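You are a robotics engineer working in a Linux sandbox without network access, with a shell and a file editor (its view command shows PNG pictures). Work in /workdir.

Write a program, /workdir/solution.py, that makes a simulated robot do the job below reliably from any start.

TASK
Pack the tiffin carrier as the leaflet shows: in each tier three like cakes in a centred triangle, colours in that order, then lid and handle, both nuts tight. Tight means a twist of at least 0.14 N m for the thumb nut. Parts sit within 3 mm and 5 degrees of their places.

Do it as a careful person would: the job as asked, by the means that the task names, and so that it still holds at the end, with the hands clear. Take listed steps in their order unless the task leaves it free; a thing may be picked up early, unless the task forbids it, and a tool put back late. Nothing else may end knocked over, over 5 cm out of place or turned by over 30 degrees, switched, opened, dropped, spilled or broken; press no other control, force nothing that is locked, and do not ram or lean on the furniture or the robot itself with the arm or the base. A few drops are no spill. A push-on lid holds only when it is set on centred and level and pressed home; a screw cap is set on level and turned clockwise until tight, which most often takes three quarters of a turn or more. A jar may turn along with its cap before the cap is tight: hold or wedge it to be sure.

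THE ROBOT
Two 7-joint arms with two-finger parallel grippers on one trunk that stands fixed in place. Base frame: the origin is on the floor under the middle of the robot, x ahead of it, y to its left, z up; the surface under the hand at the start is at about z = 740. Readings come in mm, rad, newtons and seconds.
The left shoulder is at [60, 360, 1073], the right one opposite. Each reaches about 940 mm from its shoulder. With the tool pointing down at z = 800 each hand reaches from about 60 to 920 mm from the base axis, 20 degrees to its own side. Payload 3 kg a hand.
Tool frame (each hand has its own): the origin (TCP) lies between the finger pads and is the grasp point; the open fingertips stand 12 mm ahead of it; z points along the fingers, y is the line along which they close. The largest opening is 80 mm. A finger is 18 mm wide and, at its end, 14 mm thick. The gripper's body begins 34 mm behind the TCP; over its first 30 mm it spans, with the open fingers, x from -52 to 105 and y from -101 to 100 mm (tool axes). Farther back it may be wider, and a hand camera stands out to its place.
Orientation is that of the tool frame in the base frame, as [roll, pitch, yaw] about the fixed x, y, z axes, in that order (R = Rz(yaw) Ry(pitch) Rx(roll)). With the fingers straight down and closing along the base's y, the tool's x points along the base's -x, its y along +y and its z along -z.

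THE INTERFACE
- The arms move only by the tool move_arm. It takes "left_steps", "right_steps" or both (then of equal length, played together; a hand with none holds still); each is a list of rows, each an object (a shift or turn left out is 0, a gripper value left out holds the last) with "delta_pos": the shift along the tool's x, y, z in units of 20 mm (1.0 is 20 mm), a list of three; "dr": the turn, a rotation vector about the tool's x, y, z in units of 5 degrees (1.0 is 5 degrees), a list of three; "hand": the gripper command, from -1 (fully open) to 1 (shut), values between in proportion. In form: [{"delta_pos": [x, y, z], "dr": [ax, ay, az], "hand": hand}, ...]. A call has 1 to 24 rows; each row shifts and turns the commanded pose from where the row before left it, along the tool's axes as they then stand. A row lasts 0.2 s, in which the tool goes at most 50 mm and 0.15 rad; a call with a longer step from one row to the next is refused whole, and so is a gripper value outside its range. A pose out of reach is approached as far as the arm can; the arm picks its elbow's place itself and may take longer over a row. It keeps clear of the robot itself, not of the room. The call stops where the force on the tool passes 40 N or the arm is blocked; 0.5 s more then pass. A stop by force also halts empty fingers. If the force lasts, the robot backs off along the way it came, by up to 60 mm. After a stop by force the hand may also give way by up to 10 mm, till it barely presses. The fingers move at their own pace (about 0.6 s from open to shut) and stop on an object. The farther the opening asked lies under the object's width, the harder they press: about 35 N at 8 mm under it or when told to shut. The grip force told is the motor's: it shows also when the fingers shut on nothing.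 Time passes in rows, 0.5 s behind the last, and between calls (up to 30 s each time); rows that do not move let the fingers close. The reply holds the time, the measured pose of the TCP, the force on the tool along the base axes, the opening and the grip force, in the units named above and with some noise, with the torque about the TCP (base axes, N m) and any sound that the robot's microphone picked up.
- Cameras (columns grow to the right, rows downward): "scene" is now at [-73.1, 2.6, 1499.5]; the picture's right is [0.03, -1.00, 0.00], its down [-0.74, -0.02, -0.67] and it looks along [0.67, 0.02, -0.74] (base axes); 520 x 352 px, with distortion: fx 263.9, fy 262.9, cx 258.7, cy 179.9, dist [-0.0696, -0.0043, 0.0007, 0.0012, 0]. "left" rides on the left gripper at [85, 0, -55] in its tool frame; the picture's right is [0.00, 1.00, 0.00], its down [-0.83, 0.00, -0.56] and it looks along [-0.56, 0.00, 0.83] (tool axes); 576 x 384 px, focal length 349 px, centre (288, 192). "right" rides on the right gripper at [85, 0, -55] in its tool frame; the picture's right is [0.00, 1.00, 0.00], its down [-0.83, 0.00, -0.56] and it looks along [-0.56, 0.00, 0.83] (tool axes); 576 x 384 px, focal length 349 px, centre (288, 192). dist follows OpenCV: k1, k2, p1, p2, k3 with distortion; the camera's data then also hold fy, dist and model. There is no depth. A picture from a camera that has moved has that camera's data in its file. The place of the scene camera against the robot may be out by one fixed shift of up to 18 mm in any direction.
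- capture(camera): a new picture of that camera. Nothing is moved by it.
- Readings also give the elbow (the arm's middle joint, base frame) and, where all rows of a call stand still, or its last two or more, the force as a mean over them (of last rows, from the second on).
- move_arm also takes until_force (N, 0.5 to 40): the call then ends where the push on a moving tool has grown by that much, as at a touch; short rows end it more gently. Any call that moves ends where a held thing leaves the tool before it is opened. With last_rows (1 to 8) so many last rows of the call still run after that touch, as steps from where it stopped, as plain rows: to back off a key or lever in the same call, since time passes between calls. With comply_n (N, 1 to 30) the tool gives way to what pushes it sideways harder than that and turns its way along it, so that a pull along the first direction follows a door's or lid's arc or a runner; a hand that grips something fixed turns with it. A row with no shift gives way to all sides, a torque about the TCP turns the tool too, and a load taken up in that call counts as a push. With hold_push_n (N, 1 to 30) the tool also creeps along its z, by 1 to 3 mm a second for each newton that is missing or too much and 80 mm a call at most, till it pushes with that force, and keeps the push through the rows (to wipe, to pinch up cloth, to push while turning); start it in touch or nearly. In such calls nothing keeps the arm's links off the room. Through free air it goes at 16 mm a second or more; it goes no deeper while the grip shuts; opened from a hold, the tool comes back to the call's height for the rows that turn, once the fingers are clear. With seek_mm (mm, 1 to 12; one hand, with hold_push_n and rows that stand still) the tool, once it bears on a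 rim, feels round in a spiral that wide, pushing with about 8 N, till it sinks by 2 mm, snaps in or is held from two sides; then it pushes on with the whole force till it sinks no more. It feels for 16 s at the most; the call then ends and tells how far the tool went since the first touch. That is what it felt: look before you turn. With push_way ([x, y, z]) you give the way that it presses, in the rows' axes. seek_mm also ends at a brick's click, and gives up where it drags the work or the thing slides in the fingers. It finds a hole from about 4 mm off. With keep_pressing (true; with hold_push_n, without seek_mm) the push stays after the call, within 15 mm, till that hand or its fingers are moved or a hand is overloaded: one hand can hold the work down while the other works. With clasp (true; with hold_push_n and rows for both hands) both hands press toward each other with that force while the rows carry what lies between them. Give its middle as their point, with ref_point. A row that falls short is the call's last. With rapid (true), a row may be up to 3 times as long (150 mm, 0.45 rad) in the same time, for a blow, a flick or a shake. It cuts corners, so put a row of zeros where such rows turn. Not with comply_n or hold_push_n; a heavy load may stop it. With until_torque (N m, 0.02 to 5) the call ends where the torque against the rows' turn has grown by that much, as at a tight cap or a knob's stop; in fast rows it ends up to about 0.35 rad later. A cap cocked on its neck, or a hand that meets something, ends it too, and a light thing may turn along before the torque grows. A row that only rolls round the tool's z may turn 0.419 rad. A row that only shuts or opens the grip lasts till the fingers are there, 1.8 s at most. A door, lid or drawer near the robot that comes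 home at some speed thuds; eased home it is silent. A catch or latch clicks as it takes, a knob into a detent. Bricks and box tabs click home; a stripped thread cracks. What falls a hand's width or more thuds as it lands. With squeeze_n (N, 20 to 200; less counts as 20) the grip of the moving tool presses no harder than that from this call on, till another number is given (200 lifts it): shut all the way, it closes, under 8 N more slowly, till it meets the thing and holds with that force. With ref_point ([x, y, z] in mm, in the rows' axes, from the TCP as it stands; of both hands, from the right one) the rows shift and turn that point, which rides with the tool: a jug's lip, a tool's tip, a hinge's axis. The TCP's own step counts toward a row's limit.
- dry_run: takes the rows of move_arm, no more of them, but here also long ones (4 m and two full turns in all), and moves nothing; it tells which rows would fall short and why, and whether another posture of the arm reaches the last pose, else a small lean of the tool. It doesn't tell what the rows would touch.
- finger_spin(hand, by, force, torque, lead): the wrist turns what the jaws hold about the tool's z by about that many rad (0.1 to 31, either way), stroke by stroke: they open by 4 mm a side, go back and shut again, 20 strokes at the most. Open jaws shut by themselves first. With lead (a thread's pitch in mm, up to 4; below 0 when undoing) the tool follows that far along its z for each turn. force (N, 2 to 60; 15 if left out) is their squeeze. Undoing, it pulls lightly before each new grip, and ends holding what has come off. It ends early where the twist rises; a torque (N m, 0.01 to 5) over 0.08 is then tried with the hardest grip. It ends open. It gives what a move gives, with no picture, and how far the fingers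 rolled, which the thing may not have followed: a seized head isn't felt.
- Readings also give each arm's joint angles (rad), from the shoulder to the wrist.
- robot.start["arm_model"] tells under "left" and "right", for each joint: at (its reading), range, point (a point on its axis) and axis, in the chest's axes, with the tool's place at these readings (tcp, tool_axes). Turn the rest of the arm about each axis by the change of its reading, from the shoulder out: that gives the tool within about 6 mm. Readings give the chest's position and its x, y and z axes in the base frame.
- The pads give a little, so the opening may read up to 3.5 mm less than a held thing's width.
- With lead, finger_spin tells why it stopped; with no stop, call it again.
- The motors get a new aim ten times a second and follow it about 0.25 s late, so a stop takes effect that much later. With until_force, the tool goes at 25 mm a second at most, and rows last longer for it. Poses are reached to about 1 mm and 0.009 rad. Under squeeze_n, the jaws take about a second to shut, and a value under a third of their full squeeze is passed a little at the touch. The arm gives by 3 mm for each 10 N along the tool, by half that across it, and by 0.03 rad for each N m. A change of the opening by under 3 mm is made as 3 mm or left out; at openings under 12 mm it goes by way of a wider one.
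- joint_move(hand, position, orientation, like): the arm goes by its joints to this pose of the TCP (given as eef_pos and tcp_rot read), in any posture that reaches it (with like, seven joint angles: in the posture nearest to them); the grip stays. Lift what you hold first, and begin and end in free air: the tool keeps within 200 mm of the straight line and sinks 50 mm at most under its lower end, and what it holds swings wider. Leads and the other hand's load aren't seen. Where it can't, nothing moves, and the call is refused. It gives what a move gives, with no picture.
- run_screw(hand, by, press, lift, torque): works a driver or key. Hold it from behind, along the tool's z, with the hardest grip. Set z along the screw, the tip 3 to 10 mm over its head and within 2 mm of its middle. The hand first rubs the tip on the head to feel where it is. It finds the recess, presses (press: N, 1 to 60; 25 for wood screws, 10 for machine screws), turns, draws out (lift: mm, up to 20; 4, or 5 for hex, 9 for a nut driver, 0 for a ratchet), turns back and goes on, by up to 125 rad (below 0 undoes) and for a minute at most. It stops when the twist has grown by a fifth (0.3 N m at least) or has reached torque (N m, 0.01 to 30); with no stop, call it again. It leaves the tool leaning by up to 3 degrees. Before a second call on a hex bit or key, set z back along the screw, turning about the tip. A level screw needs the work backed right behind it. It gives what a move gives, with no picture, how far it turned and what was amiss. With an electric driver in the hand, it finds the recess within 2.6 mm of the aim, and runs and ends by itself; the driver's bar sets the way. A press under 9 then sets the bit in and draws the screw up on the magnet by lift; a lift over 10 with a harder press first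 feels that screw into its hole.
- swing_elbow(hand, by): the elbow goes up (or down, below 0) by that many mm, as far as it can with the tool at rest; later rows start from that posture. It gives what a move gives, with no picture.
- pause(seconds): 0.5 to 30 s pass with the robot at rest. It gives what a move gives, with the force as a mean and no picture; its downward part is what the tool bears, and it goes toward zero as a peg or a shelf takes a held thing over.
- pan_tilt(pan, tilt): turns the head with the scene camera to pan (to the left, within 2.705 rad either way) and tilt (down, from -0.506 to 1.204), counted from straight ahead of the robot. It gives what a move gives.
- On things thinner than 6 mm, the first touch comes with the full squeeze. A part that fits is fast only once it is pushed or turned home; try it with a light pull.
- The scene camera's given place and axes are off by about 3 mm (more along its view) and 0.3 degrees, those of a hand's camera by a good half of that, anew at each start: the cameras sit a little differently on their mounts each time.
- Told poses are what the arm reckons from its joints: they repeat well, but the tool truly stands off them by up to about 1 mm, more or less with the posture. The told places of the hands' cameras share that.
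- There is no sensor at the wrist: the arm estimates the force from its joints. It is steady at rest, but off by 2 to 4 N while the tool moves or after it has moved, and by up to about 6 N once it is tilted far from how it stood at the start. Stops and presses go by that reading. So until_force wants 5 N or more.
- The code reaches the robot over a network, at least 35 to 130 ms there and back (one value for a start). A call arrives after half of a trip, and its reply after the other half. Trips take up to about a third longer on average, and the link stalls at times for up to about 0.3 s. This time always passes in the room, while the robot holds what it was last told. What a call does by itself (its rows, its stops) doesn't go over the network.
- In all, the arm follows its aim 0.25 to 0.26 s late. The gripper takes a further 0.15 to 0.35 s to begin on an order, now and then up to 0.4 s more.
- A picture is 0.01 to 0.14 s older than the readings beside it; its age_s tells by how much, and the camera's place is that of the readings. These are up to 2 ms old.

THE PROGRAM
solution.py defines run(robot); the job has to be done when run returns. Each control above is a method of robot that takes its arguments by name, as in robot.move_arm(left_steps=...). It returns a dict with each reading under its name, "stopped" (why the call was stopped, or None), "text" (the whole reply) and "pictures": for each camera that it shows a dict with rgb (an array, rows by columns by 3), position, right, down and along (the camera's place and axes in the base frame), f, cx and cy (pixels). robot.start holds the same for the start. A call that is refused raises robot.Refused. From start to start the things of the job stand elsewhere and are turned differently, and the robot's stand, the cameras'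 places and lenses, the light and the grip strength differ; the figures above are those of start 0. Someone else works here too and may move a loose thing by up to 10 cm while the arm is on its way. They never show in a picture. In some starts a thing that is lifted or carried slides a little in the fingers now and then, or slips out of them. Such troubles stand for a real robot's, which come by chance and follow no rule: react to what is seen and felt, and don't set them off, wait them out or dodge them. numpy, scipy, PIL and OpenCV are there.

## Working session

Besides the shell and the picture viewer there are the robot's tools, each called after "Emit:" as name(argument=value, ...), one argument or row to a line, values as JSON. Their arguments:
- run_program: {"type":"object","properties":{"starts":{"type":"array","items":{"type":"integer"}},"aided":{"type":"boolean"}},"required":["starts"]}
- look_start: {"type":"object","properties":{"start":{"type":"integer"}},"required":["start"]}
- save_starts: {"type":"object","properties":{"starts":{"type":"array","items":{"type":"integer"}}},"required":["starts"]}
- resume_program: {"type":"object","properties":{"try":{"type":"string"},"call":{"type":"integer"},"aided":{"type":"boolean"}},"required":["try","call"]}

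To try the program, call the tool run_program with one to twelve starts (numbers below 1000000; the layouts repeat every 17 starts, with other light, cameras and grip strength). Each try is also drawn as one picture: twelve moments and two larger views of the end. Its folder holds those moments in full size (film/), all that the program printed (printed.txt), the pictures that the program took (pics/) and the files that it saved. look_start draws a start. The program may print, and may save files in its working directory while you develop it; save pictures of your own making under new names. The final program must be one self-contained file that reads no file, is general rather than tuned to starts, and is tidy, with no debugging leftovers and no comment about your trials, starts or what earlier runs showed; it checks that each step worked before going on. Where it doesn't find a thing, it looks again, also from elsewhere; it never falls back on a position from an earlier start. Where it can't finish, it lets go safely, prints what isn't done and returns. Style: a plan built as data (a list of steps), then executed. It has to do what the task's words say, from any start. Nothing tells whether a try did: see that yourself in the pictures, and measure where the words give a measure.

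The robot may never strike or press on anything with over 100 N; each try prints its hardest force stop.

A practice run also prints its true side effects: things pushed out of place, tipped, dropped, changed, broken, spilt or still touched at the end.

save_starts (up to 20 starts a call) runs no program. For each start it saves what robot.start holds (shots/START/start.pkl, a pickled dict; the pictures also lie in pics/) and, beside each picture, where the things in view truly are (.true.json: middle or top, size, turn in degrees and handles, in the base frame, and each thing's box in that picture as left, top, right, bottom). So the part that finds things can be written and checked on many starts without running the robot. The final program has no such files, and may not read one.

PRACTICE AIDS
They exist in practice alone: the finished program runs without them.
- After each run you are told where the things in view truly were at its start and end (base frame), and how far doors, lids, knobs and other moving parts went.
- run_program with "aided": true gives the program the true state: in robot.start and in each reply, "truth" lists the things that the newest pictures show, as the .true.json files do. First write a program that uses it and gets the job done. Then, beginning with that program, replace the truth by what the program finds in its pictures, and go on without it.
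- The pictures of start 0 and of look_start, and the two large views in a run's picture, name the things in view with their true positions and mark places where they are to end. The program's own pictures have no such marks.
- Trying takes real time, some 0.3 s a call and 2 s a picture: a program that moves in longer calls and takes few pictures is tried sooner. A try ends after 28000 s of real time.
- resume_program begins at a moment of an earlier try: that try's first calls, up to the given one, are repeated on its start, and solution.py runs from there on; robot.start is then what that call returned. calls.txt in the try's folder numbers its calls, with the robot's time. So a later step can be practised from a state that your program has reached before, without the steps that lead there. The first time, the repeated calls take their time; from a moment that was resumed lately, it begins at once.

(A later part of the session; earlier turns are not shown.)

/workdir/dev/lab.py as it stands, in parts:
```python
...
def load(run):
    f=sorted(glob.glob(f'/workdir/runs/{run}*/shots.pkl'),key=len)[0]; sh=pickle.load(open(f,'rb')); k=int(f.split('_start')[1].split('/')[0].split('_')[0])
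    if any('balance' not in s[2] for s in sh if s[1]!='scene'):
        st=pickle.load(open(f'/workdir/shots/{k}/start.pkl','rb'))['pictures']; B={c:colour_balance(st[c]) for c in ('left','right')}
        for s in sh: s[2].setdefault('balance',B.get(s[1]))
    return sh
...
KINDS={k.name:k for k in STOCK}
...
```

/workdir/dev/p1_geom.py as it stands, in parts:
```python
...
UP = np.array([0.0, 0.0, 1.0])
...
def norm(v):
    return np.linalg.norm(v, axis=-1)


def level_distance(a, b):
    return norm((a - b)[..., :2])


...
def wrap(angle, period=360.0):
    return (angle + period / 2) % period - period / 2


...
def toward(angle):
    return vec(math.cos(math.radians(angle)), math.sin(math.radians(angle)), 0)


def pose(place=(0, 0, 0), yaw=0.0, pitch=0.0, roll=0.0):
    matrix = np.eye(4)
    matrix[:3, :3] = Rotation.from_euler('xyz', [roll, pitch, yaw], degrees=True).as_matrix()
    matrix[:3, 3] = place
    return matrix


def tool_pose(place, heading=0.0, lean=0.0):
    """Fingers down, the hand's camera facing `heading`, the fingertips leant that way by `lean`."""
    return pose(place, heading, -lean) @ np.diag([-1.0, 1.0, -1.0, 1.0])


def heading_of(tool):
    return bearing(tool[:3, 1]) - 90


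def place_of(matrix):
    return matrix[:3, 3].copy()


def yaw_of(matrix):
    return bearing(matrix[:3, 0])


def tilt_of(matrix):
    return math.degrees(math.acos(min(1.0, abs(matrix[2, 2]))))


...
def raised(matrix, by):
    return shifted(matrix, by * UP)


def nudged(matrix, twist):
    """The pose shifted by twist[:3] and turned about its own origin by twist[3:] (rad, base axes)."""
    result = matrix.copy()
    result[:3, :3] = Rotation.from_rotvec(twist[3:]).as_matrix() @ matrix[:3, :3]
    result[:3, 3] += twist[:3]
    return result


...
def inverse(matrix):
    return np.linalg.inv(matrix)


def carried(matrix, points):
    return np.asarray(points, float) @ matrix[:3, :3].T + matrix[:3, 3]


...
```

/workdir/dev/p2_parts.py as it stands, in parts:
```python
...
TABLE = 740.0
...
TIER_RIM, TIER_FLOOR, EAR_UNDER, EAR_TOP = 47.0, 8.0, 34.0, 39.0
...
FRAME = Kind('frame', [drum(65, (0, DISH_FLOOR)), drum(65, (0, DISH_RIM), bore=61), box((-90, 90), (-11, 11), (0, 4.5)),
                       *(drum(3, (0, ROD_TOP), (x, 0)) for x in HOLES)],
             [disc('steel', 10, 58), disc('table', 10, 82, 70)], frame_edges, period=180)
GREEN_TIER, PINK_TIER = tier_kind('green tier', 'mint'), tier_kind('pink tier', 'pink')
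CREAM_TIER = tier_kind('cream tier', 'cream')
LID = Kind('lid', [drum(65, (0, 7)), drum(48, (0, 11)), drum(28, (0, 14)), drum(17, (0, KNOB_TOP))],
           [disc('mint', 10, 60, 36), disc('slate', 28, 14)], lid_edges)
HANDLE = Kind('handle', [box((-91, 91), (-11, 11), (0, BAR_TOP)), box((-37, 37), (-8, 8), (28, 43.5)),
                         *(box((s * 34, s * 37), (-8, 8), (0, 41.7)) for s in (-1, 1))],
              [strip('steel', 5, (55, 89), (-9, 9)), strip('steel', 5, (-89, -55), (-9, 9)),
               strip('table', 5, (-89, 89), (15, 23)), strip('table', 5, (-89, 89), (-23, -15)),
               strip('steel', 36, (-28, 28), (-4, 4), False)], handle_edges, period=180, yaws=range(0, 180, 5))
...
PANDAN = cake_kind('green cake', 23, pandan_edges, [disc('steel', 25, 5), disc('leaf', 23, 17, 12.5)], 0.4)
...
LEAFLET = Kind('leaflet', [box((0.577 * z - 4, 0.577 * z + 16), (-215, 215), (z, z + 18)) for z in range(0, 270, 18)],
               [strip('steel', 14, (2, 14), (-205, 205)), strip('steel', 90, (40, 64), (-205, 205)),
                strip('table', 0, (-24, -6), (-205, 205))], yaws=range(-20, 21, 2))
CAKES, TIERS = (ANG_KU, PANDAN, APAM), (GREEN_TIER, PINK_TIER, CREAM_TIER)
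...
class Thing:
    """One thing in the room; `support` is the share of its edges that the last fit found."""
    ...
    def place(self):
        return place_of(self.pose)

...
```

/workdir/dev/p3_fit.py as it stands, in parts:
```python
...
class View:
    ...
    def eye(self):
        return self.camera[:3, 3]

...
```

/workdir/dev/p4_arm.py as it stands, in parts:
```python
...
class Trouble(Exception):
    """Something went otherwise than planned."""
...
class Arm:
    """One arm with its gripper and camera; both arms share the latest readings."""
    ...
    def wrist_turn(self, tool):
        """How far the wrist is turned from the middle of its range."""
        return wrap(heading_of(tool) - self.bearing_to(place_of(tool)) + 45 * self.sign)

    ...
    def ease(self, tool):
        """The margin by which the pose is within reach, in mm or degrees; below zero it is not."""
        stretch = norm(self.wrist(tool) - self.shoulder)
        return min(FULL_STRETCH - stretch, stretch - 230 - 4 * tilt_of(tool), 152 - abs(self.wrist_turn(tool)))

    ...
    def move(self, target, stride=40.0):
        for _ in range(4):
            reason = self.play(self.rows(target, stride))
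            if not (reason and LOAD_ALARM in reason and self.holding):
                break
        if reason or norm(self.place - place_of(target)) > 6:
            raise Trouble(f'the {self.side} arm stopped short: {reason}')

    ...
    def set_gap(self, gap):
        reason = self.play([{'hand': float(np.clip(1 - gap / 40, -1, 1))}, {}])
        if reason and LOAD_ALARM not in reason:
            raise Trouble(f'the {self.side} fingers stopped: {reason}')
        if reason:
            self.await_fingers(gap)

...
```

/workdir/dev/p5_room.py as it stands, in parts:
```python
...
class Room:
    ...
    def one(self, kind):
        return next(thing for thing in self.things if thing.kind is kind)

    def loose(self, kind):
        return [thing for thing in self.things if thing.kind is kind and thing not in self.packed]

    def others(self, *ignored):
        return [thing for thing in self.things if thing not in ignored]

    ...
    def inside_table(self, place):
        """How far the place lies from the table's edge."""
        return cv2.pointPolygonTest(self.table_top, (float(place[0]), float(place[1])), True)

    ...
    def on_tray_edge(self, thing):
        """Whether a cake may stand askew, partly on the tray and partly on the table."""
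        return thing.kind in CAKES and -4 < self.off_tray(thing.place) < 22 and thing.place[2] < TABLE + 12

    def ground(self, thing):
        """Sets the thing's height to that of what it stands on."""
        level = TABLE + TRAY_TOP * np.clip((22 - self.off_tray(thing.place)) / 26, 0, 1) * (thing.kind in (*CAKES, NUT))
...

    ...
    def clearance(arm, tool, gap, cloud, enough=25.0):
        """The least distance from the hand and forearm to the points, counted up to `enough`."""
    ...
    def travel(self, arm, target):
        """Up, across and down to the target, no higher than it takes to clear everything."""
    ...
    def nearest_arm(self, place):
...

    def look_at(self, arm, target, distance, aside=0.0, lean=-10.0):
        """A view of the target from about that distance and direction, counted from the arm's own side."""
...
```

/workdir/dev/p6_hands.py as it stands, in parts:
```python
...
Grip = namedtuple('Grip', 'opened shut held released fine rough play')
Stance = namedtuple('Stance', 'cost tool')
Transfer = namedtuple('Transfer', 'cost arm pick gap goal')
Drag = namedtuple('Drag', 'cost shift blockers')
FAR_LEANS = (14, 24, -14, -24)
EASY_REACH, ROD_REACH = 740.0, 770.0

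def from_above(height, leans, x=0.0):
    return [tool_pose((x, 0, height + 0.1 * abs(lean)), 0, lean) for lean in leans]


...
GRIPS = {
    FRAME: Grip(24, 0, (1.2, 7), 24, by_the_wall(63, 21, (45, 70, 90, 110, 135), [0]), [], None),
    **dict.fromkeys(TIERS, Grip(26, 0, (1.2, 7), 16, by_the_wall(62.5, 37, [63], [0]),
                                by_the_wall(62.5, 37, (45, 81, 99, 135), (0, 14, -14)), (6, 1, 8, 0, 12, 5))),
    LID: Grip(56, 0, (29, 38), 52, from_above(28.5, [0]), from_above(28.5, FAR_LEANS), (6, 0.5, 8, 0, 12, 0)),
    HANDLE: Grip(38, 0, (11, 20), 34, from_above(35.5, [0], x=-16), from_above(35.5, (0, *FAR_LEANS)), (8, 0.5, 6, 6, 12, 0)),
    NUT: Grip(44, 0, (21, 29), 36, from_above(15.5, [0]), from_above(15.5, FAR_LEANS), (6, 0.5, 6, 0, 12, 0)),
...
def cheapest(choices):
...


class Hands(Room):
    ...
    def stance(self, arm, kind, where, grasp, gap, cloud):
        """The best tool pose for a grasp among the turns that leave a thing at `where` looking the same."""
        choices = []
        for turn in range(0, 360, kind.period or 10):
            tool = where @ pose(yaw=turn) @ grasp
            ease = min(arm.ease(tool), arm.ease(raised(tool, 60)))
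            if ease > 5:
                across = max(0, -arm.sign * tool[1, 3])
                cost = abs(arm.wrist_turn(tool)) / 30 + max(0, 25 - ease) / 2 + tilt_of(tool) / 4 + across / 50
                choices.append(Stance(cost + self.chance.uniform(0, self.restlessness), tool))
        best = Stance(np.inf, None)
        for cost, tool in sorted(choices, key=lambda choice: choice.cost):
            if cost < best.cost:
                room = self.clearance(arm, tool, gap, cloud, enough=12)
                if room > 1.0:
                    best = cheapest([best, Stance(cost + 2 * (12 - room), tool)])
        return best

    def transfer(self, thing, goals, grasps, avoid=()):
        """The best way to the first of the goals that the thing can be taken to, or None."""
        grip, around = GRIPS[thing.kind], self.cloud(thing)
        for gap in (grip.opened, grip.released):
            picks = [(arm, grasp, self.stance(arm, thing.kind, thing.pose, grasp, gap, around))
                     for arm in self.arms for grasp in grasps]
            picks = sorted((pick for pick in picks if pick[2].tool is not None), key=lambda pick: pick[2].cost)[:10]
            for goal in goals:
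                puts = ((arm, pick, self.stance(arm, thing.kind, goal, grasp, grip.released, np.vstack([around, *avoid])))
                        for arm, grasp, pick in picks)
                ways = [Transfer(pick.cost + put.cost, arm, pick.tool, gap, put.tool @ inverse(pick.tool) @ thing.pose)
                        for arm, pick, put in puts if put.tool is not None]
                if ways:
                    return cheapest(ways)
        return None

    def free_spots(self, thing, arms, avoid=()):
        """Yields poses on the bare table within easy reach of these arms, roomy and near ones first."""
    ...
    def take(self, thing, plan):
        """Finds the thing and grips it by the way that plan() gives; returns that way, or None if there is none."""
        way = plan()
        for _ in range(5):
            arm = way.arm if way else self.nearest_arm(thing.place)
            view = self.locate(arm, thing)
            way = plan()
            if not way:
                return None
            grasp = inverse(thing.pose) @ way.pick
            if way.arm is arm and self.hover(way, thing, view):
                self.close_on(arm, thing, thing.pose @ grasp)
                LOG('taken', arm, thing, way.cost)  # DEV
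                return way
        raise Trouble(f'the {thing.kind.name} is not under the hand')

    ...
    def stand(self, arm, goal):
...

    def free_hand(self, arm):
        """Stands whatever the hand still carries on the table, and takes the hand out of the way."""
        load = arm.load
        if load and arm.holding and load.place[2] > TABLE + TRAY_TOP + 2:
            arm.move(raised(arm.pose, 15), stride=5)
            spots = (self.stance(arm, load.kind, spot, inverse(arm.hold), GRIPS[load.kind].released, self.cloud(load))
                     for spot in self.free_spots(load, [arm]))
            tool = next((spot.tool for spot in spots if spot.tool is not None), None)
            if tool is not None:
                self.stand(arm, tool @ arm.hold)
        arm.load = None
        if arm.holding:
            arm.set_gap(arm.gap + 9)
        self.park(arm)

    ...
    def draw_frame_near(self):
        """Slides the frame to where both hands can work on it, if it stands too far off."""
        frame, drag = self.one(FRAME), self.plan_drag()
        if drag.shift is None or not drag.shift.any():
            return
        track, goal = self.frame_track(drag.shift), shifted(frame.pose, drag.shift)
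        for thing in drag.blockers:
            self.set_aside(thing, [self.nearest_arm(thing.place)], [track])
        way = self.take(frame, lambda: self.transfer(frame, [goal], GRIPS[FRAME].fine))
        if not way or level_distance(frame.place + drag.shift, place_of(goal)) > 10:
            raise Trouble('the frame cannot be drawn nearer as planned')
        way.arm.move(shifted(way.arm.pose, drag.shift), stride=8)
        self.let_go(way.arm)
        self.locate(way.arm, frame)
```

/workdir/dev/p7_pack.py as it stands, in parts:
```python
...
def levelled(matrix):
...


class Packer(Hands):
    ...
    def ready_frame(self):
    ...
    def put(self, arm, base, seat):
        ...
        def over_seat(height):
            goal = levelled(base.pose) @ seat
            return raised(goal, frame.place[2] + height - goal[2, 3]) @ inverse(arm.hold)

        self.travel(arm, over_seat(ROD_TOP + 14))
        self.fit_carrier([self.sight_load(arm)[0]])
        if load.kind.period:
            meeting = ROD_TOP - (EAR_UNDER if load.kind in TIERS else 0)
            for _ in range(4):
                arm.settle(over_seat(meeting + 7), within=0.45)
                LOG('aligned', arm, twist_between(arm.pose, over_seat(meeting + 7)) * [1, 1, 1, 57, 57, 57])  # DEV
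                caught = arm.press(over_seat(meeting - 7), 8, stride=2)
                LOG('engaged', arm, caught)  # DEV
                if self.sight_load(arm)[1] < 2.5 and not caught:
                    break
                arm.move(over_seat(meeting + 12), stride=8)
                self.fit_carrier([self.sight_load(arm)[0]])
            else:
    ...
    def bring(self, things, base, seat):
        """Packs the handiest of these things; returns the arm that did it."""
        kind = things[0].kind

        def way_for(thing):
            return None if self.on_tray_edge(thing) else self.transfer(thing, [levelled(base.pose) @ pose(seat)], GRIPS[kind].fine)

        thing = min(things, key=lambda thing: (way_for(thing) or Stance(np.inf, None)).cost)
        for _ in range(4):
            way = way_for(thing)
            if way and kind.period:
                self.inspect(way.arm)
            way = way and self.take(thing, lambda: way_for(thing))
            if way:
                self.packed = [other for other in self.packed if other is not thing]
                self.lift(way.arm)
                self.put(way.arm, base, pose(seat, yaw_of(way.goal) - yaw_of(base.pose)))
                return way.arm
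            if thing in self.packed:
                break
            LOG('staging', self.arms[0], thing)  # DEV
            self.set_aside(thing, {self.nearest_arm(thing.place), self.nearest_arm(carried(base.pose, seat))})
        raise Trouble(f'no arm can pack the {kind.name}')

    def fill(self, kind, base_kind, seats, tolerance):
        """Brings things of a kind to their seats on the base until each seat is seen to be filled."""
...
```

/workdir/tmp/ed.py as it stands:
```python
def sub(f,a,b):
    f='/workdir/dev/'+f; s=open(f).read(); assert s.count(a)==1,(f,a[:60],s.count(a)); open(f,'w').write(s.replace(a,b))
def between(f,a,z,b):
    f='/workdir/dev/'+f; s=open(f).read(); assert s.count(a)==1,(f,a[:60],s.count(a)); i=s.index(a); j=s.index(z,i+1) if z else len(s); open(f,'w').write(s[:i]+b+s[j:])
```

```bash
cd /workdir; n=runs/030_start3; grep -B7 -A1 "held thing left" $n/log.txt | head -9 | cut -c1-200; grep -n -B3 -A6 -m1 TROUBLE $n/notes.txt | cut -c1-170; grep -E "staging|taken" $n/notes.txt runs/030_start4/notes.txt | cut -d: -f2- | cut -c1-110
```

```text
[24] 171.6 l move_arm n21   -> [766.5 304.5 949.4] h 27.9 t 10.1 F [ 1.1  2.1 -1.2] M [-0.06  0.    0.02] gap 80.0 grip 0.0 
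[25] 174.6 l move_arm n10   -> [785.6 268.3 826. ] h -23.1 t 0.3 F [ 1.5  2.9 -0.6] M [-0.45  0.26  0.09] gap 80.0 grip 0.1 
[25] 176.2 l move_arm n2 [26.0]  -> [785.7 268.5 826. ] h -23.0 t 0.3 F [ 1.5  3.  -0.3] M [-0.45  0.25  0.09] gap 26.6 grip 0.1 
[26] 177.9 l move_arm n4   -> [785.7 268.7 804.8] h -23.0 t 0.3 F [2.3 2.1 0.1] M [-0.2   0.25  0.02] gap 26.6 grip 0.1 
[26] 180.7 l move_arm n11  {'until_force': 8} -> [786.2 268.7 777.2] h -22.9 t 0.3 F [ 0.9  1.2 -0.2] M [-0.04  0.2   0.11] gap 26.6 grip 0.0 
[26] 182.1 l move_arm n2 [0.0]  -> [786.2 268.8 777.3] h -22.9 t 0.1 F [1.2 1.4 0.4] M [-0.1   0.34  0.1 ] gap 2.6 grip 24.6 
[26] 183.6 l move_arm n4   -> [785.8 269.2 801.6] h -22.9 t 0.2 F [ 3.4  1.  -4.1] M [-0.28  0.37  0.14] gap 2.6 grip 23.3 
[26] 185.8 l move_arm n8   -> [785.3 268.6 965.7] h -23.0 t 0.3 F [ 1.4  0.5 -0.9] M [-0.04  0.14  0.06] gap 0.0 grip 16.4 stopped in row 7 (left hand): the held thing left the tool; the commanded pos
[26] 187.0 l move_arm n3   -> [ 784.9  268.3 1010.8] h -22.9 t 0.3 F [ 1.6  2.  -2.6] M [-0.26  0.2   0.03] gap 0.0 grip 16.8 
11-        green tier [810.28 326.59 739.13] yaw 4.1 in hand [-0.18 63.39 86.65] tilt 0.1 sup 0.98/270
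12-[26] 182s l taken gap 2.6 grip 24.6 Fz 0.4 green tier [810.09 326.48 740.  ] yaw 4.1 in hand [ 0.36 62.37 37.4 ] tilt 0.1 sup 0.99/1007
13-        6.90
14:TROUBLE the left arm stopped short: stopped in row 7 (left hand): the held thing left the tool; the commanded pose is now the measured one
15-[36] 231s l carrier gap 79.8 grip 0.0 Fz -2.5 frame [669.48  92.15 739.05] yaw -88.2  tilt 0.1 sup 0.98/1069
16-[38] 241s l under gap 25.9 grip 0.1 Fz -0.5 green tier [823.12 315.14 739.21] yaw -18.1 in hand [ 0.11 63.53 85.84] tilt 0.1 sup 0.99/963
17-        green tier [823.66 315.25 739.13] yaw -18.1 in hand [-0.19 63.99 85.92] tilt 0.1 sup 0.99/268
18-[38] 248s l taken gap 2.6 grip 24.0 Fz -3.3 green tier [823.41 315.23 740.  ] yaw -18.1 in hand [ 0.27 62.17 37.1 ] tilt 0.1 sup 0.99/963
19-        8.28
20-[39] 255s l sight gap 2.6 grip 23.8 Fz -2.3 green tier [670.04  92.03 932.68] yaw -88.1 in hand [ 0.27 62.17 37.1 ] tilt 0.3 sup 0.99/963
[9] 57s l taken gap 16.8 grip 23.7 Fz -0.9 handle [614.72  95.32 740.  ] yaw 91.5 in hand [-0.44  0.07 35.9 ] 
[11] 92s l taken gap 4.3 grip 24.0 Fz -3.3 frame [760.35  91.5  740.  ] yaw 91.7 in hand [ 0.47 63.31 21.4 ] t
[26] 182s l taken gap 2.6 grip 24.6 Fz 0.4 green tier [810.09 326.48 740.  ] yaw 4.1 in hand [ 0.36 62.37 37.4
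[38] 248s l taken gap 2.6 grip 24.0 Fz -3.3 green tier [823.41 315.23 740.  ] yaw -18.1 in hand [ 0.27 62.17 3
[44] 317s l taken gap 33.3 grip 1.7 Fz 0.0 red cake [ 524.69 -185.39  740.  ] yaw -0.0 in hand [ 2.44  0.25 19
[51] 390s l taken gap 33.1 grip 2.3 Fz 0.8 red cake [608.11 -62.71 746.  ] yaw 0.0 in hand [-2.37 -0.06 19.56]
[55] 421s l staging gap 80.0 grip 0.1 Fz -1.4 red cake [540.5  -91.33 740.41] yaw -0.0  tilt 0.0 sup 1.00/216
[57] 448s l taken gap 33.3 grip 2.3 Fz 0.6 red cake [539.82 -91.14 741.34] yaw -0.0 in hand [ 5.01  0.67 20.04
[59] 498s r taken gap 33.3 grip 2.6 Fz 1.6 red cake [539.51 159.98 740.  ] yaw 0.0 in hand [-0.24  0.42 18.8 ]
[63] 531s l staging gap 41.3 grip 0.1 Fz -0.9 pink tier [ 849.99 -153.8   739.65] yaw -7.2  tilt 0.0 sup 0.99/
[76] 593s l staging gap 80.0 grip 0.0 Fz -1.9 pink tier [ 850.22 -153.58  739.64] yaw -7.2  tilt 0.0 sup 0.99/
[89] 656s l staging gap 80.0 grip 0.1 Fz -2.5 pink tier [ 850.25 -153.74  739.63] yaw -7.2  tilt 0.0 sup 0.99/
[102] 716s l staging gap 80.0 grip 0.0 Fz -2.4 pink tier [ 850.01 -153.6   739.65] yaw -7.2  tilt 0.0 sup 0.99
[21] 115s l taken gap 2.7 grip 29.9 Fz 2.1 green tier [720.54 196.66 740.  ] yaw 95.9 in hand [  0.47 -62.48  
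[27] 175s l taken gap 33.2 grip 2.0 Fz 0.5 red cake [502.48  62.38 740.  ] yaw -0.0 in hand [-2.43 -0.55 19.14
[33] 230s r taken gap 32.9 grip 1.4 Fz -0.9 red cake [ 602.36 -373.66  746.  ] yaw -0.0 in hand [-0.21  0.29 1
[37] 261s l staging gap 79.9 grip 0.1 Fz 0.2 red cake [ 513.4  -454.93  744.58] yaw -0.0  tilt 0.0 sup 1.00/72
[39] 285s r taken gap 32.9 grip 2.0 Fz -1.5 red cake [ 513.53 -456.44  743.59] yaw -0.0 in hand [ 0.4   0.36 1
[41] 318s r taken gap 32.4 grip 1.6 Fz -0.7 red cake [ 522.21 -539.15  740.  ] yaw -0.0 in hand [ 0.24 -0.53 1
[49] 374s r taken gap 2.7 grip 30.5 Fz -1.3 pink tier [ 749.24 -215.27  740.  ] yaw 82.6 in hand [-0.28 62.76 
[55] 431s r taken gap 32.1 grip 3.6 Fz -1.6 green cake [ 468.45 -381.19  740.  ] yaw -0.0 in hand [-2.08 -0.11
[61] 486s r taken gap 32.9 grip 1.2 Fz -0.6 green cake [ 853.89 -466.9   740.  ] yaw 0.0 in hand [ 2.68 -0.14 
[65] 523s l staging gap 79.9 grip 0.0 Fz 0.4 green cake [831.92  15.67 739.98] yaw 0.0  tilt 0.0 sup 0.98/285
[78] 581s l staging gap 79.9 grip 0.1 Fz -1.2 green cake [831.58  15.67 739.97] yaw 0.0  tilt 0.0 sup 1.00/287
[91] 642s l staging gap 79.9 grip 0.1 Fz -0.2 green cake [831.4   15.41 739.92] yaw 0.0  tilt 0.0 sup 0.96/271
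[104] 701s l staging gap 79.9 grip 0.1 Fz -0.7 green cake [831.5   15.33 739.99] yaw 0.0  tilt 0.0 sup 0.99/27
```

```bash
cd /workdir; python3 - <<'E'
import pickle
t,top,state=pickle.load(open('tmp/layout3.pkl','rb')) if False else (None,None,None)
exec(open('/workdir/dev/lab.py').read())
t,top,state=pickle.load(open('tmp/layout3.pkl','rb')); print(type(t[0]),t[0] if isinstance(t[0],tuple) else '',list(state)[:20])
E
cat > dev/sim.py <<'E'
exec(open('/workdir/dev/lab.py').read())
import time
class Bot:
    class Refused(Exception): pass
    def __init__(s,state):
        s.start={'chest position':[0,0,1073],'pictures':{c:{'rgb':np.zeros((8,8,3),np.uint8)} for c in ('left','right')},**state}
        s.r=dict(s.start); s.r['time']=0; s.H=None; s.worst=(99,''); s.events=[]
        for c,y in (('left',520),('right',-520)): s.set(c,tool_pose((450,y,1110))); s.r[c+'_finger_gap']=80; s.r[c+'_grip_force']=0
        s.start=dict(s.r)
    def set(s,c,p): s.r[c+'_eef_pos']=place_of(p); s.r[c+'_tcp_rot']=Rotation.from_matrix(p[:3,:3]).as_euler('xyz')
    def pause(s,seconds): s.r['time']+=seconds+.5; return dict(s.r,stopped=None)
    def move_arm(s,**a):
        c='left' if 'left_steps' in a else 'right'; arm=s.H.arms[c=='right']; p=arm.pose; rows=a[c+'_steps']; assert len(rows)<=24
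        cloud=s.H.cloud(arm.load,s.H.target) if s.check else None
        for r in rows:
            if 'hand' in r:
                g=40-40*r['hand']; t=s.H.target
                if t and norm(t.place-arm.place)<80 and g<sum(GRIPS[t.kind].held)/2+.1: s.r[c+'_finger_gap']=sum(GRIPS[t.kind].held)/2; s.r[c+'_grip_force']=2
                else: s.r[c+'_finger_gap']=g; s.r[c+'_grip_force']=0
                s.r['time']+=.5
            if 'dr' in r:
                d=np.array(r['delta_pos'])*20; w=np.radians(np.array(r['dr'])*5); assert norm(d)<50 and norm(w)<.15,(d,w)
                p=p@nudged(np.eye(4),np.r_[d,w])
                if arm.ease(p)<-4: s.set(c,p); return dict(s.r,stopped='out of reach %.0f at %s turn %.0f'%(arm.ease(p),place_of(p),arm.wrist_turn(p)))
                if s.check:
                    k=s.H.clearance(arm,p,s.r[c+'_finger_gap'],cloud,10)
                    if k<s.worst[0]: s.worst=(round(k,1),s.H.doing,place_of(p))
            s.r['time']+=.3 if 'until_force' in a else .2
        s.r['time']+=.6; s.set(c,p); return dict(s.r,stopped=None)
Arm.look=lambda self:None
Arm.press=lambda self,target,force,stride=3:(self.move(target if target[2,3]>self.place[2]-15.5 and False else target,stride),False)[1]
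class Sim(Packer):
    target=None; doing=''
    def locate(s,arm,thing):
        s.target=None; s.look_at(arm,thing.place+10*UP,190+1.2*thing.kind.radius,30*arm.sign,-26); s.target=thing; s.doing=thing.kind.name
    def hover(s,way,thing,view): s.travel(way.arm,raised(way.pick,50)); way.arm.set_gap(way.gap); return True
    def fit_carrier(s,views,fresh=()):
        for t in fresh: t.support,t.seen=1,100
    def sight_load(s,arm): return None,0
    def lower(s,arm,goal): arm.move(goal@inverse(arm.hold),8)
    def calibrate(s,arm):
        for aside,lean in ((80,-12),(0,15),(0,-25),(-90,-12),(-175,-12)): s.look_at(arm,s.one(FRAME).place+60*UP,270,aside*arm.sign,lean)
        arm.mount=arm.mount+1e-6
    def set_aside(s,thing,*a,**k):
        p=thing.place; super().set_aside(thing,*a,**k); s.robot.events.append('%s%s>%s'%(thing.kind.name,p[:2].astype(int),thing.place[:2].astype(int)))
def make(k,check=True,jiggle=None):
    things,top,state=pickle.load(open(f'/workdir/tmp/layout{k}.pkl','rb'))
    b=Bot(state); b.check=check; H=Sim(b); H.robot=b; b.H=H; H.table_top=top
    H.things=[Thing(KINDS[n],p) for n,p in things]
    for t in H.things:
        if t.kind in CAKES: H.ground(t)
    return H
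E
cat > tmp/t25.py <<'E'
exec(open('/workdir/dev/sim.py').read())
TRIANGLE = [26 * toward(angle) + TIER_FLOOR * UP for angle in (90, 210, 330)]
for k in eval(sys.argv[1]):
    H=make(k,len(sys.argv)>2); t0=time.time(); msg='ok'
    try:
        H.ready_frame()
        for n,(kind,cake) in enumerate(zip(TIERS,CAKES)):
            H.fill(kind,FRAME,[(8+42*n)*UP],2); H.fill(cake,kind,TRIANGLE,2)
        H.fill(LID,CREAM_TIER,[44*UP],2); H.fill(HANDLE,FRAME,[165*UP],2)
    except Trouble as e: msg='FAIL %s %s'%(e,H.target.place if H.target else '')
    print(k,msg,'%.0fs cpu %.0fs'%(H.robot.r['time'],time.time()-t0),H.robot.worst,' '.join(H.robot.events),flush=True)
    if msg!='ok': pickle.dump([(t.kind.name,t.pose,t in H.packed) for t in H.things],open(f'/workdir/tmp/fail{k}.pkl','wb'))
E
export OMP_NUM_THREADS=1 OPENBLAS_NUM_THREADS=1; (timeout 550 python3 tmp/t25.py "range(0,17,2)" > tmp/a.txt 2>&1 &  timeout 550 python3 tmp/t25.py "range(1,17,2)" > tmp/b.txt 2>&1; wait); cat tmp/a.txt tmp/b.txt | cut -c1-330
```

```text
<class 'tuple'> ('tray', array([[   1.,    0.,    0.,  624.],
       [   0.,    1.,    0., -186.],
       [   0.,    0.,    1.,  740.],
       [   0.,    0.,    0.,    1.]])) ['time', 'left_eef_pos', 'left_tcp_rot', 'left_contact_force', 'left_moment', 'left_finger_gap', 'left_grip_force', 'left_joint angles', 'left_elbow', 'right_eef_pos', 'right_tcp_rot', 'right_contact_force', 'right_moment', 'right_finger_gap', 'right_grip_force', 'right_joint angles', 'right_elbow']
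0 FAIL there is no way to fetch the handle [503.28  96.75 739.72] 628s cpu 65s (99, '') 
2 FAIL there is no way to fetch the red cake [818.77 -46.02 740.  ] 191s cpu 16s (99, '') 
4 FAIL there is no way to fetch the green cake [831.93  15.83 740.  ] 405s cpu 25s (99, '') red cake[ 514 -456]>[ 520 -540]
6 FAIL there is no way to fetch the handle [566.51  53.97 740.27] 3s cpu 0s (99, '') 
8 FAIL there is no way to fetch the handle [509.81   7.98 739.66] 673s cpu 62s (99, '') yellow cake[ 652 -165]>[ 739 -160]
10 FAIL there is no way to fetch the pink tier [ 854.85 -196.46  739.31] 264s cpu 18s (99, '') red cake[ 485 -265]>[ 720 -299]
12 FAIL there is no way to fetch the handle [590.7  118.09 740.24] 3s cpu 0s (99, '') 
14 FAIL there is no way to fetch the handle [523.47  65.52 740.19] 3s cpu 0s (99, '') 
16 ok 749s cpu 81s (99, '') green cake[ 540 -289]>[ 600 -100] yellow cake[ 399 -397]>[479   0]
1 FAIL there is no way to fetch the handle [525.64  44.37 740.29] 650s cpu 52s (99, '') 
3 FAIL there is no way to fetch the pink tier [ 849.5  -155.07  740.03] 320s cpu 26s (99, '') handle[614  94]>[600 500] red cake[540 -92]>[539 160]
5 FAIL there is no way to fetch the handle [516.07 115.39 740.56] 656s cpu 72s (99, '') 
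7 ok 706s cpu 60s (99, '') yellow cake[ 498 -399]>[440 -19]
9 FAIL there is no way to fetch the handle [559.26 164.69 739.96] 3s cpu 1s (99, '') 
11 FAIL there is no way to fetch the handle [532.62 -15.23 739.78] 696s cpu 59s (99, '') red cake[ 447 -285]>[ 679 -239] yellow cake[ 608 -327]>[ 680 -320]
13 FAIL there is no way to fetch the handle [587.21 142.96 739.87] 3s cpu 1s (99, '') 
15 FAIL there is no way to fetch the handle [623.13  51.81 739.69] 4s cpu 0s (99, '') 
```

```bash
cd /workdir; cat > tmp/t26.py <<'E'
exec(open('/workdir/dev/sim.py').read())
def failed(k):
    H=make(k); H.things=[]
    for n,p,pk in pickle.load(open(f'/workdir/tmp/fail{k}.pkl','rb')):
        H.things.append(Thing(KINDS[n],p)); 
        if pk: H.packed.append(H.things[-1])
    return H
for k,name,xy in ((0,'handle',(503,96)),(6,'handle',(566,54)),(2,'red cake',(818,-46)),(4,'green cake',(832,16)),(3,'pink tier',(850,-155)),(10,'pink tier',(855,-196))):
    H=failed(k); t=min(H.loose(KINDS[name]),key=lambda t:norm(t.place[:2]-xy)); g=GRIPS[t.kind]; cloud=H.cloud(t)
    print(k,name,'yaw %.0f'%yaw_of(t.pose),'frame',H.one(FRAME).place,'leaflet',H.one(LEAFLET).place,'spots',[len(list(H.free_spots(t,a))) for a in ([H.nearest_arm(t.place)],H.arms)])
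    for arm in H.arms:
        R=[]
        for gi,grasp in enumerate(g.fine+g.rough):
            for turn in range(0,360,t.kind.period or 10):
                tool=t.pose@pose(yaw=turn)@grasp; e=min(arm.ease(tool),arm.ease(raised(tool,60)))
                if e>-15: R.append((min(e-5,H.clearance(arm,tool,g.opened,cloud,12)),gi,round(wrap(heading_of(tool))),round(tilt_of(tool)),round(e)))
        print('   ',arm.side,[(round(r[0],1),*r[1:]) for r in sorted(R)[::-1][:4]])
E
python3 tmp/t26.py | sed 's/np.float64//g'
```

```text
0 handle yaw 70 frame [644.42 103.49 739.29] leaflet [840.  14. 740.] spots [60, 0]
    left [((-1.6), 5, -110, 24, 118), ((-1.6), 3, 70, 24, 6), ((-2.3), 0, 70, 0, 4), ((-5.6), 4, -110, 14, 118)]
    right [((-1.6), 3, 70, 24, 131), ((-2.3), 0, 70, 0, 132), ((-5.6), 2, 70, 14, 131), ((-11.3), 1, 70, 0, 131)]
6 handle yaw 90 frame [698.52  45.82 740.5 ] leaflet [912.  60. 740.] spots [0, 0]
    left [((1.2), 5, -90, 24, 138), ((-2.3), 4, -90, 14, 138), ((-17.8), 3, -90, 24, 138), (-19.1, 1, 90, 0, -14)]
    right [((1.2), 3, 90, 24, 146), ((0.3), 0, 90, 0, 144), ((-2.3), 2, 90, 14, 146), ((-8.8), 1, 90, 0, 134)]
2 red cake yaw 0 frame [676.65  -9.08 739.68] leaflet [918. -32. 740.] spots [20, 4]
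    left [((-14.8), 6, 170, 24, -10), ((-14.8), 4, -10, 24, -10), ((-16.6), 4, -20, 24, -7), ((-16.6), 6, 160, 24, -7)]
    right [((-6.2), 4, 80, 24, 1), ((-7.2), 4, 70, 24, 11), ((-9.1), 3, 60, 14, 0), ((-9.2), 4, 60, 24, 19)]
4 green cake yaw 0 frame [675.85  -6.48 739.67] leaflet [914. -22. 740.] spots [20, 6]
    left [((-14.5), 4, -60, 24, -3), ((-15.9), 4, -70, 24, -11), ((-23.2), 4, -50, 24, 3), ((-23.2), 6, 130, 24, -9)]
    right [((-15.4), 6, -180, 24, -10), ((-15.4), 4, 0, 24, -10), ((-21.2), 4, 10, 24, -6), ((-21.2), 6, -170, 24, -6)]
3 pink tier yaw -7 frame [670.61  90.85 739.68] leaflet [954. 160. 740.] spots [0, 0]
    left []
    right [((12.0), 22, 128, 14, 48), ((12.0), 20, 128, 0, 31), ((12.0), 18, 2, 14, 28), ((12.0), 16, 164, 14, 42)]
10 pink tier yaw 11 frame [691.53   0.41 739.12] leaflet [894. 118. 740.] spots [6, 0]
    left []
    right [((12.0), 22, 146, 14, 52), ((12.0), 20, 146, 0, 21), ((12.0), 16, -178, 14, 22), ((12.0), 12, 2, 14, 28)]
```

```bash
cd /workdir/dev; python3 - <<'E'
exec(open('/workdir/tmp/ed.py').read())
sub('p6_hands.py',"FAR_LEANS = (14, 24, -14, -24)","FAR_LEANS = (14, 24, -14, -24, -35, -45)")
sub('p6_hands.py','''def from_above(height, leans, x=0.0):
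    return [tool_pose((x, 0, height + 0.1 * abs(lean)), 0, lean) for lean in leans]''','''def from_above(height, leans, headings=(0,)):
    return [tool_pose((height + min(2.5, 0.1 * abs(lean))) * UP, heading, lean) for lean in leans for heading in headings]''')
sub('p6_hands.py',"""Grip(38, 0, (11, 20), 34, from_above(35.5, [0], x=-16), from_above(35.5, (0, *FAR_LEANS)), (8, 0.5, 6, 6, 12, 0)),""",
 """Grip(80, 0, (69, 77), 80, from_above(31, (0, 14, -14), [90]), from_above(31, FAR_LEANS, [90]), (6, 0.5, 8, 0, 15, 0)),""")
between('p6_hands.py',"    def transfer(self","    def hover(",'''    def picks(self, thing, where, grasps):
        """Yields the ways to grip a thing that stands at `where`, with the fingers less wide if need be."""
        grip, cloud = GRIPS[thing.kind], self.cloud(thing)
        for arm, grasp in itertools.product(self.arms, grasps):
            for penalty, gap in ((0, grip.opened), (30, grip.released)):
                pick = self.stance(arm, thing.kind, where, grasp, gap, cloud)
                if pick:
                    yield Transfer(pick.cost + penalty, arm, pick.tool, gap, None)
                    break

    def transfer(self, thing, where, goals, grasps, avoid=()):
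        """The best way from `where` to the first of the goals that the thing can be taken to, or None."""
        picks = sorted(self.picks(thing, where, grasps), key=lambda pick: pick.cost)[:10]
        cloud = np.vstack([self.cloud(thing), *avoid])
        for goal in goals if picks else ():
            ways = []
            for pick in picks:
                grasp = inverse(where) @ pick.tool
                put = self.stance(pick.arm, thing.kind, goal, grasp, GRIPS[thing.kind].released, cloud)
                if put:
                    ways.append(pick._replace(cost=pick.cost + put.cost, goal=put.tool @ inverse(grasp)))
            if ways:
                return cheapest(ways)
        return None

    def free_spots(self, thing, arms, avoid=()):
        """Yields poses on the bare table within easy reach of these arms, roomy and near ones first."""
        grid = np.array([(x, y, TABLE) for x in range(360, 800, 20) for y in range(-560, 561, 20)])
        grid = grid[np.all([level_distance(grid, arm.shoulder) < EASY_REACH - 20 for arm in arms], 0)]
        taken = cKDTree(np.vstack([self.cloud(thing), *avoid])[:, :2])
        inside = np.array([self.inside_table(spot) for spot in grid]) - thing.kind.radius
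        crowding = np.maximum(0, 220 - level_distance(grid, self.one(FRAME).place))
        foot, spots = np.unique((thing.kind.skin * (1, 1, 0) / 12).round() * 12, axis=0), []
        for turn in (0, 45, 90, 135) if thing.kind.period else (0,):
            yaw = yaw_of(thing.pose) + turn
            covered = grid[:, None] + carried(pose(yaw=yaw), foot)
            room = np.minimum(taken.query(covered[..., :2], distance_upper_bound=70)[0].min(1), inside + 15)
            cost = level_distance(grid, thing.place) + 3 * crowding - 6 * np.minimum(room, 70)
            spots += [(cost[k], grid[k], yaw) for k in np.flatnonzero(room > 24)]
        tried = []
        for _, place, yaw in sorted(spots, key=lambda spot: spot[0]):
            if len(tried) < 40 and all(norm(place - other) > 45 or yaw != turned for other, turned in tried):
                tried.append((place, yaw))
                yield pose(place, yaw)

''')
sub('p6_hands.py','''        best = Stance(np.inf, None)
        for cost, tool in sorted(choices, key=lambda choice: choice.cost):
            if cost < best.cost:
                room = self.clearance(arm, tool, gap, cloud, enough=12)
                if room > 1.0:
                    best = cheapest([best, Stance(cost + 2 * (12 - room), tool)])
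        return best
''','''        cloud = cloud[(level_distance(cloud, place_of(where)) < 300) | (cloud[:, 2] > TABLE + 100)]
        clear = []
        for cost, tool in sorted(choices, key=lambda choice: choice.cost):
            if not clear or cost < cheapest(clear).cost:
                room = self.clearance(arm, tool, gap, cloud, enough=12)
                if room > 1.0:
                    clear.append(Stance(cost + 2 * (12 - room), tool))
        return cheapest(clear)
''')
sub('p6_hands.py','among the turns that leave a thing at `where` looking the same."""','among the turns that leave a thing at `where` looking the same, or None."""')
sub('p6_hands.py',"'cost arm pick gap goal'","'cost arm tool gap goal'")
s=open('p6_hands.py').read().replace('way.pick','way.tool'); open('p6_hands.py','w').write(s)
between('p6_hands.py',"    def set_aside(","        if not way:\n            raise Trouble(f'there is no way",'''    def set_aside(self, thing, arms, avoid=(), suits=bool):
        """Stands the thing on a free and suitable spot of the table that these arms reach."""
        grasps = GRIPS[thing.kind].fine + GRIPS[thing.kind].rough
        way = self.take(thing, lambda: self.transfer(thing, thing.pose, filter(suits, self.free_spots(thing, arms, avoid)),
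                                                     grasps, avoid))
''')
sub('p6_hands.py',"suits=bool","suits=np.any")
sub('p6_hands.py',"""            tool = next((spot.tool for spot in spots if spot.tool is not None), None)
            if tool is not None:
                self.stand(arm, tool @ arm.hold)
""","""            spot = next(filter(None, spots), None)
            if spot:
                self.stand(arm, spot.tool @ arm.hold)
""")
sub('p6_hands.py',"self.transfer(frame, [goal], GRIPS[FRAME].fine)","self.transfer(frame, frame.pose, [goal], GRIPS[FRAME].fine)")
between('p7_pack.py',"        def way_for(thing):","        for _ in range(4):\n            way = way_for",'''        def way_from(where, thing):
            return self.transfer(thing, where, [levelled(base.pose) @ pose(seat)], GRIPS[kind].fine)

        def way_for(thing):
            return None if self.on_tray_edge(thing) else way_from(thing.pose, thing)

        thing = min(things, key=lambda thing: getattr(way_for(thing), 'cost', np.inf))
''')
sub('p7_pack.py',"""            self.set_aside(thing, {self.nearest_arm(thing.place), self.nearest_arm(carried(base.pose, seat))})
""","""            packer = cheapest(self.picks(thing, levelled(base.pose) @ pose(seat), GRIPS[kind].fine))
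            if not packer:
                break
            self.set_aside(thing, {self.nearest_arm(thing.place), packer.arm}, suits=lambda spot: way_from(spot, thing))
""")
E
sed -i 's/way.pick/way.tool/' sim.py; cd ..; cat > tmp/simall.sh <<'E'
export OMP_NUM_THREADS=1 OPENBLAS_NUM_THREADS=1; (timeout 570 python3 tmp/t25.py "range(0,17,2)" $1 > tmp/a.txt 2>&1 &  timeout 570 python3 tmp/t25.py "range(1,17,2)" $1 > tmp/b.txt 2>&1; wait); cat tmp/a.txt tmp/b.txt | sed 's/np.float64//g; s/  */ /g' | cut -c1-330
E
sh tmp/simall.sh
```

```text
0 ok 663s cpu 58s (99, '') 
2 FAIL there is no way to fetch the red cake [818.77 -46.02 740. ] 191s cpu 18s (99, '') 
4 FAIL there is no way to fetch the green cake [831.93 15.83 740. ] 406s cpu 28s (99, '') red cake[ 514 -456]>[ 520 -559]
6 ok 771s cpu 52s (99, '') handle[566 53]>[739 380] green cake[ 672 -446]>[ 499 -180]
8 ok 707s cpu 62s (99, '') yellow cake[ 652 -165]>[ 740 -219]
10 ok 790s cpu 58s (99, '') red cake[ 485 -265]>[ 720 -300] pink tier[ 854 -196]>[ 759 -220] green cake[ 555 -468]>[ 559 -559] yellow cake[491 -99]>[500 -39]
12 ok 776s cpu 46s (99, '') handle[590 118]>[600 180] red cake[ 700 -310]>[540 -19]
14 ok 748s cpu 39s (99, '') handle[523 65]>[500 80] green cake[ 611 -274]>[ 700 -280]
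16 ok 723s cpu 52s (99, '') green cake[ 540 -289]>[ 640 -220] yellow cake[ 399 -397]>[ 440 -500]
1 ok 685s cpu 48s (99, '') 
3 FAIL there is no way to fetch the pink tier [ 849.5 -155.07 740.03] 317s cpu 24s (99, '') handle[614 94]>[640 479] red cake[540 -92]>[ 579 -459]
5 ok 694s cpu 64s (99, '') 
7 ok 704s cpu 55s (99, '') yellow cake[ 498 -399]>[440 -20]
9 ok 719s cpu 51s (99, '') handle[559 164]>[560 479]
11 ok 727s cpu 59s (99, '') red cake[ 447 -285]>[ 720 -280] yellow cake[ 608 -327]>[ 700 -320]
13 ok 771s cpu 63s (99, '') handle[587 142]>[560 219] green cake[680 16]>[559 140]
15 ok 818s cpu 57s (99, '') handle[623 51]>[599 119] red cake[ 861 -105]>[ 759 -379] green cake[ 711 -460]>[540 -59] green cake[ 590 -451]>[ 600 -539]
```

```bash
cd /workdir; python3 - <<'E' | sed 's/np.float64//g'
src=open('tmp/t26.py').read().replace("(0,'handle',(503,96)),(6,'handle',(566,54)),","").replace(",(10,'pink tier',(855,-196))","").replace("if e>-15","if e>0")
exec(src)
H=failed(4); t=min(H.loose(PANDAN),key=lambda t:norm(t.place[:2]-(832,16)))
for arm in H.arms:
  for lean in (24,-35,-45):
    o=[]
    for h in range(0,360,10):
        tool=t.pose@pose(yaw=h)@from_above(22,[lean])[0]; e=min(arm.ease(tool),arm.ease(raised(tool,60)))
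        if e>0:
            d={x.kind.name[:5]:H.clearance(arm,tool,52,x.skin,12) for x in H.others(t)}; m=min(d,key=d.get); o.append('%d:%s%.0f'%(wrap(heading_of(tool)),m,d[m]))
    print(arm.side,lean,' '.join(o))
H=failed(3); t=H.one(PINK_TIER); print([ (s[:2,3],round(yaw_of(s))) for s in H.free_spots(t,[H.arms[1]])][:8]); print(cheapest(H.picks(t,levelled(H.one(FRAME).pose)@pose(50*UP),GRIPS[PINK_TIER].fine)).arm.side)
E
```

```text
2 red cake yaw 0 frame [676.65  -9.08 739.68] leaflet [918. -32. 740.] spots [13, 3]
    left [((-3.0), 7, -180, 35, 2), ((-6.5), 7, 170, 35, 7), ((-8.6), 8, 170, 45, 15), ((-9.2), 8, -180, 45, 11)]
    right [((-2.2), 7, 140, 35, 3), ((-6.2), 4, 80, 24, 1), ((-7.2), 4, 70, 24, 11), ((-9.2), 8, -180, 45, 39)]
4 green cake yaw 0 frame [675.85  -6.48 739.67] leaflet [914. -22. 740.] spots [24, 3]
    left [((-20.3), 7, -160, 35, 5), ((-22.4), 8, 170, 45, 31), ((-22.6), 8, 140, 45, 1), ((-22.9), 8, 150, 45, 11)]
    right [((-15.4), 7, -180, 35, 6), ((-21.2), 7, -170, 35, 11), ((-22.4), 8, 170, 45, 8), ((-23.1), 8, -180, 45, 15)]
3 pink tier yaw -7 frame [670.61  90.85 739.68] leaflet [954. 160. 740.] spots [1, 0]
    left []
    right [((12.0), 22, 128, 14, 48), ((12.0), 20, 128, 0, 31), ((12.0), 18, 2, 14, 28), ((12.0), 16, 164, 14, 42)]
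left 24 0:frame-48 -49:frame-23 -39:frame-33 -29:frame-42 -19:frame-50 -9:frame-56
left -35 140:frame-25 150:frame-29 160:frame-33 170:frame-37 -179:frame-39 -169:frame-33 -159:frame-20
left -45 140:pink -23 150:pink -23 160:frame-36 170:pink -22 -179:frame-25 -169:frame-25 -159:pink -23
right 24 
right -35 -179:pink -15 -169:frame-21 -159:frame-30 -149:frame-38 -139:frame-47
right -45 170:pink -22 -179:pink -23 -169:pink -34 -159:pink -39 -149:pink -38 -139:frame-32
[(array([ 660., -440.]), -7)]
left
```

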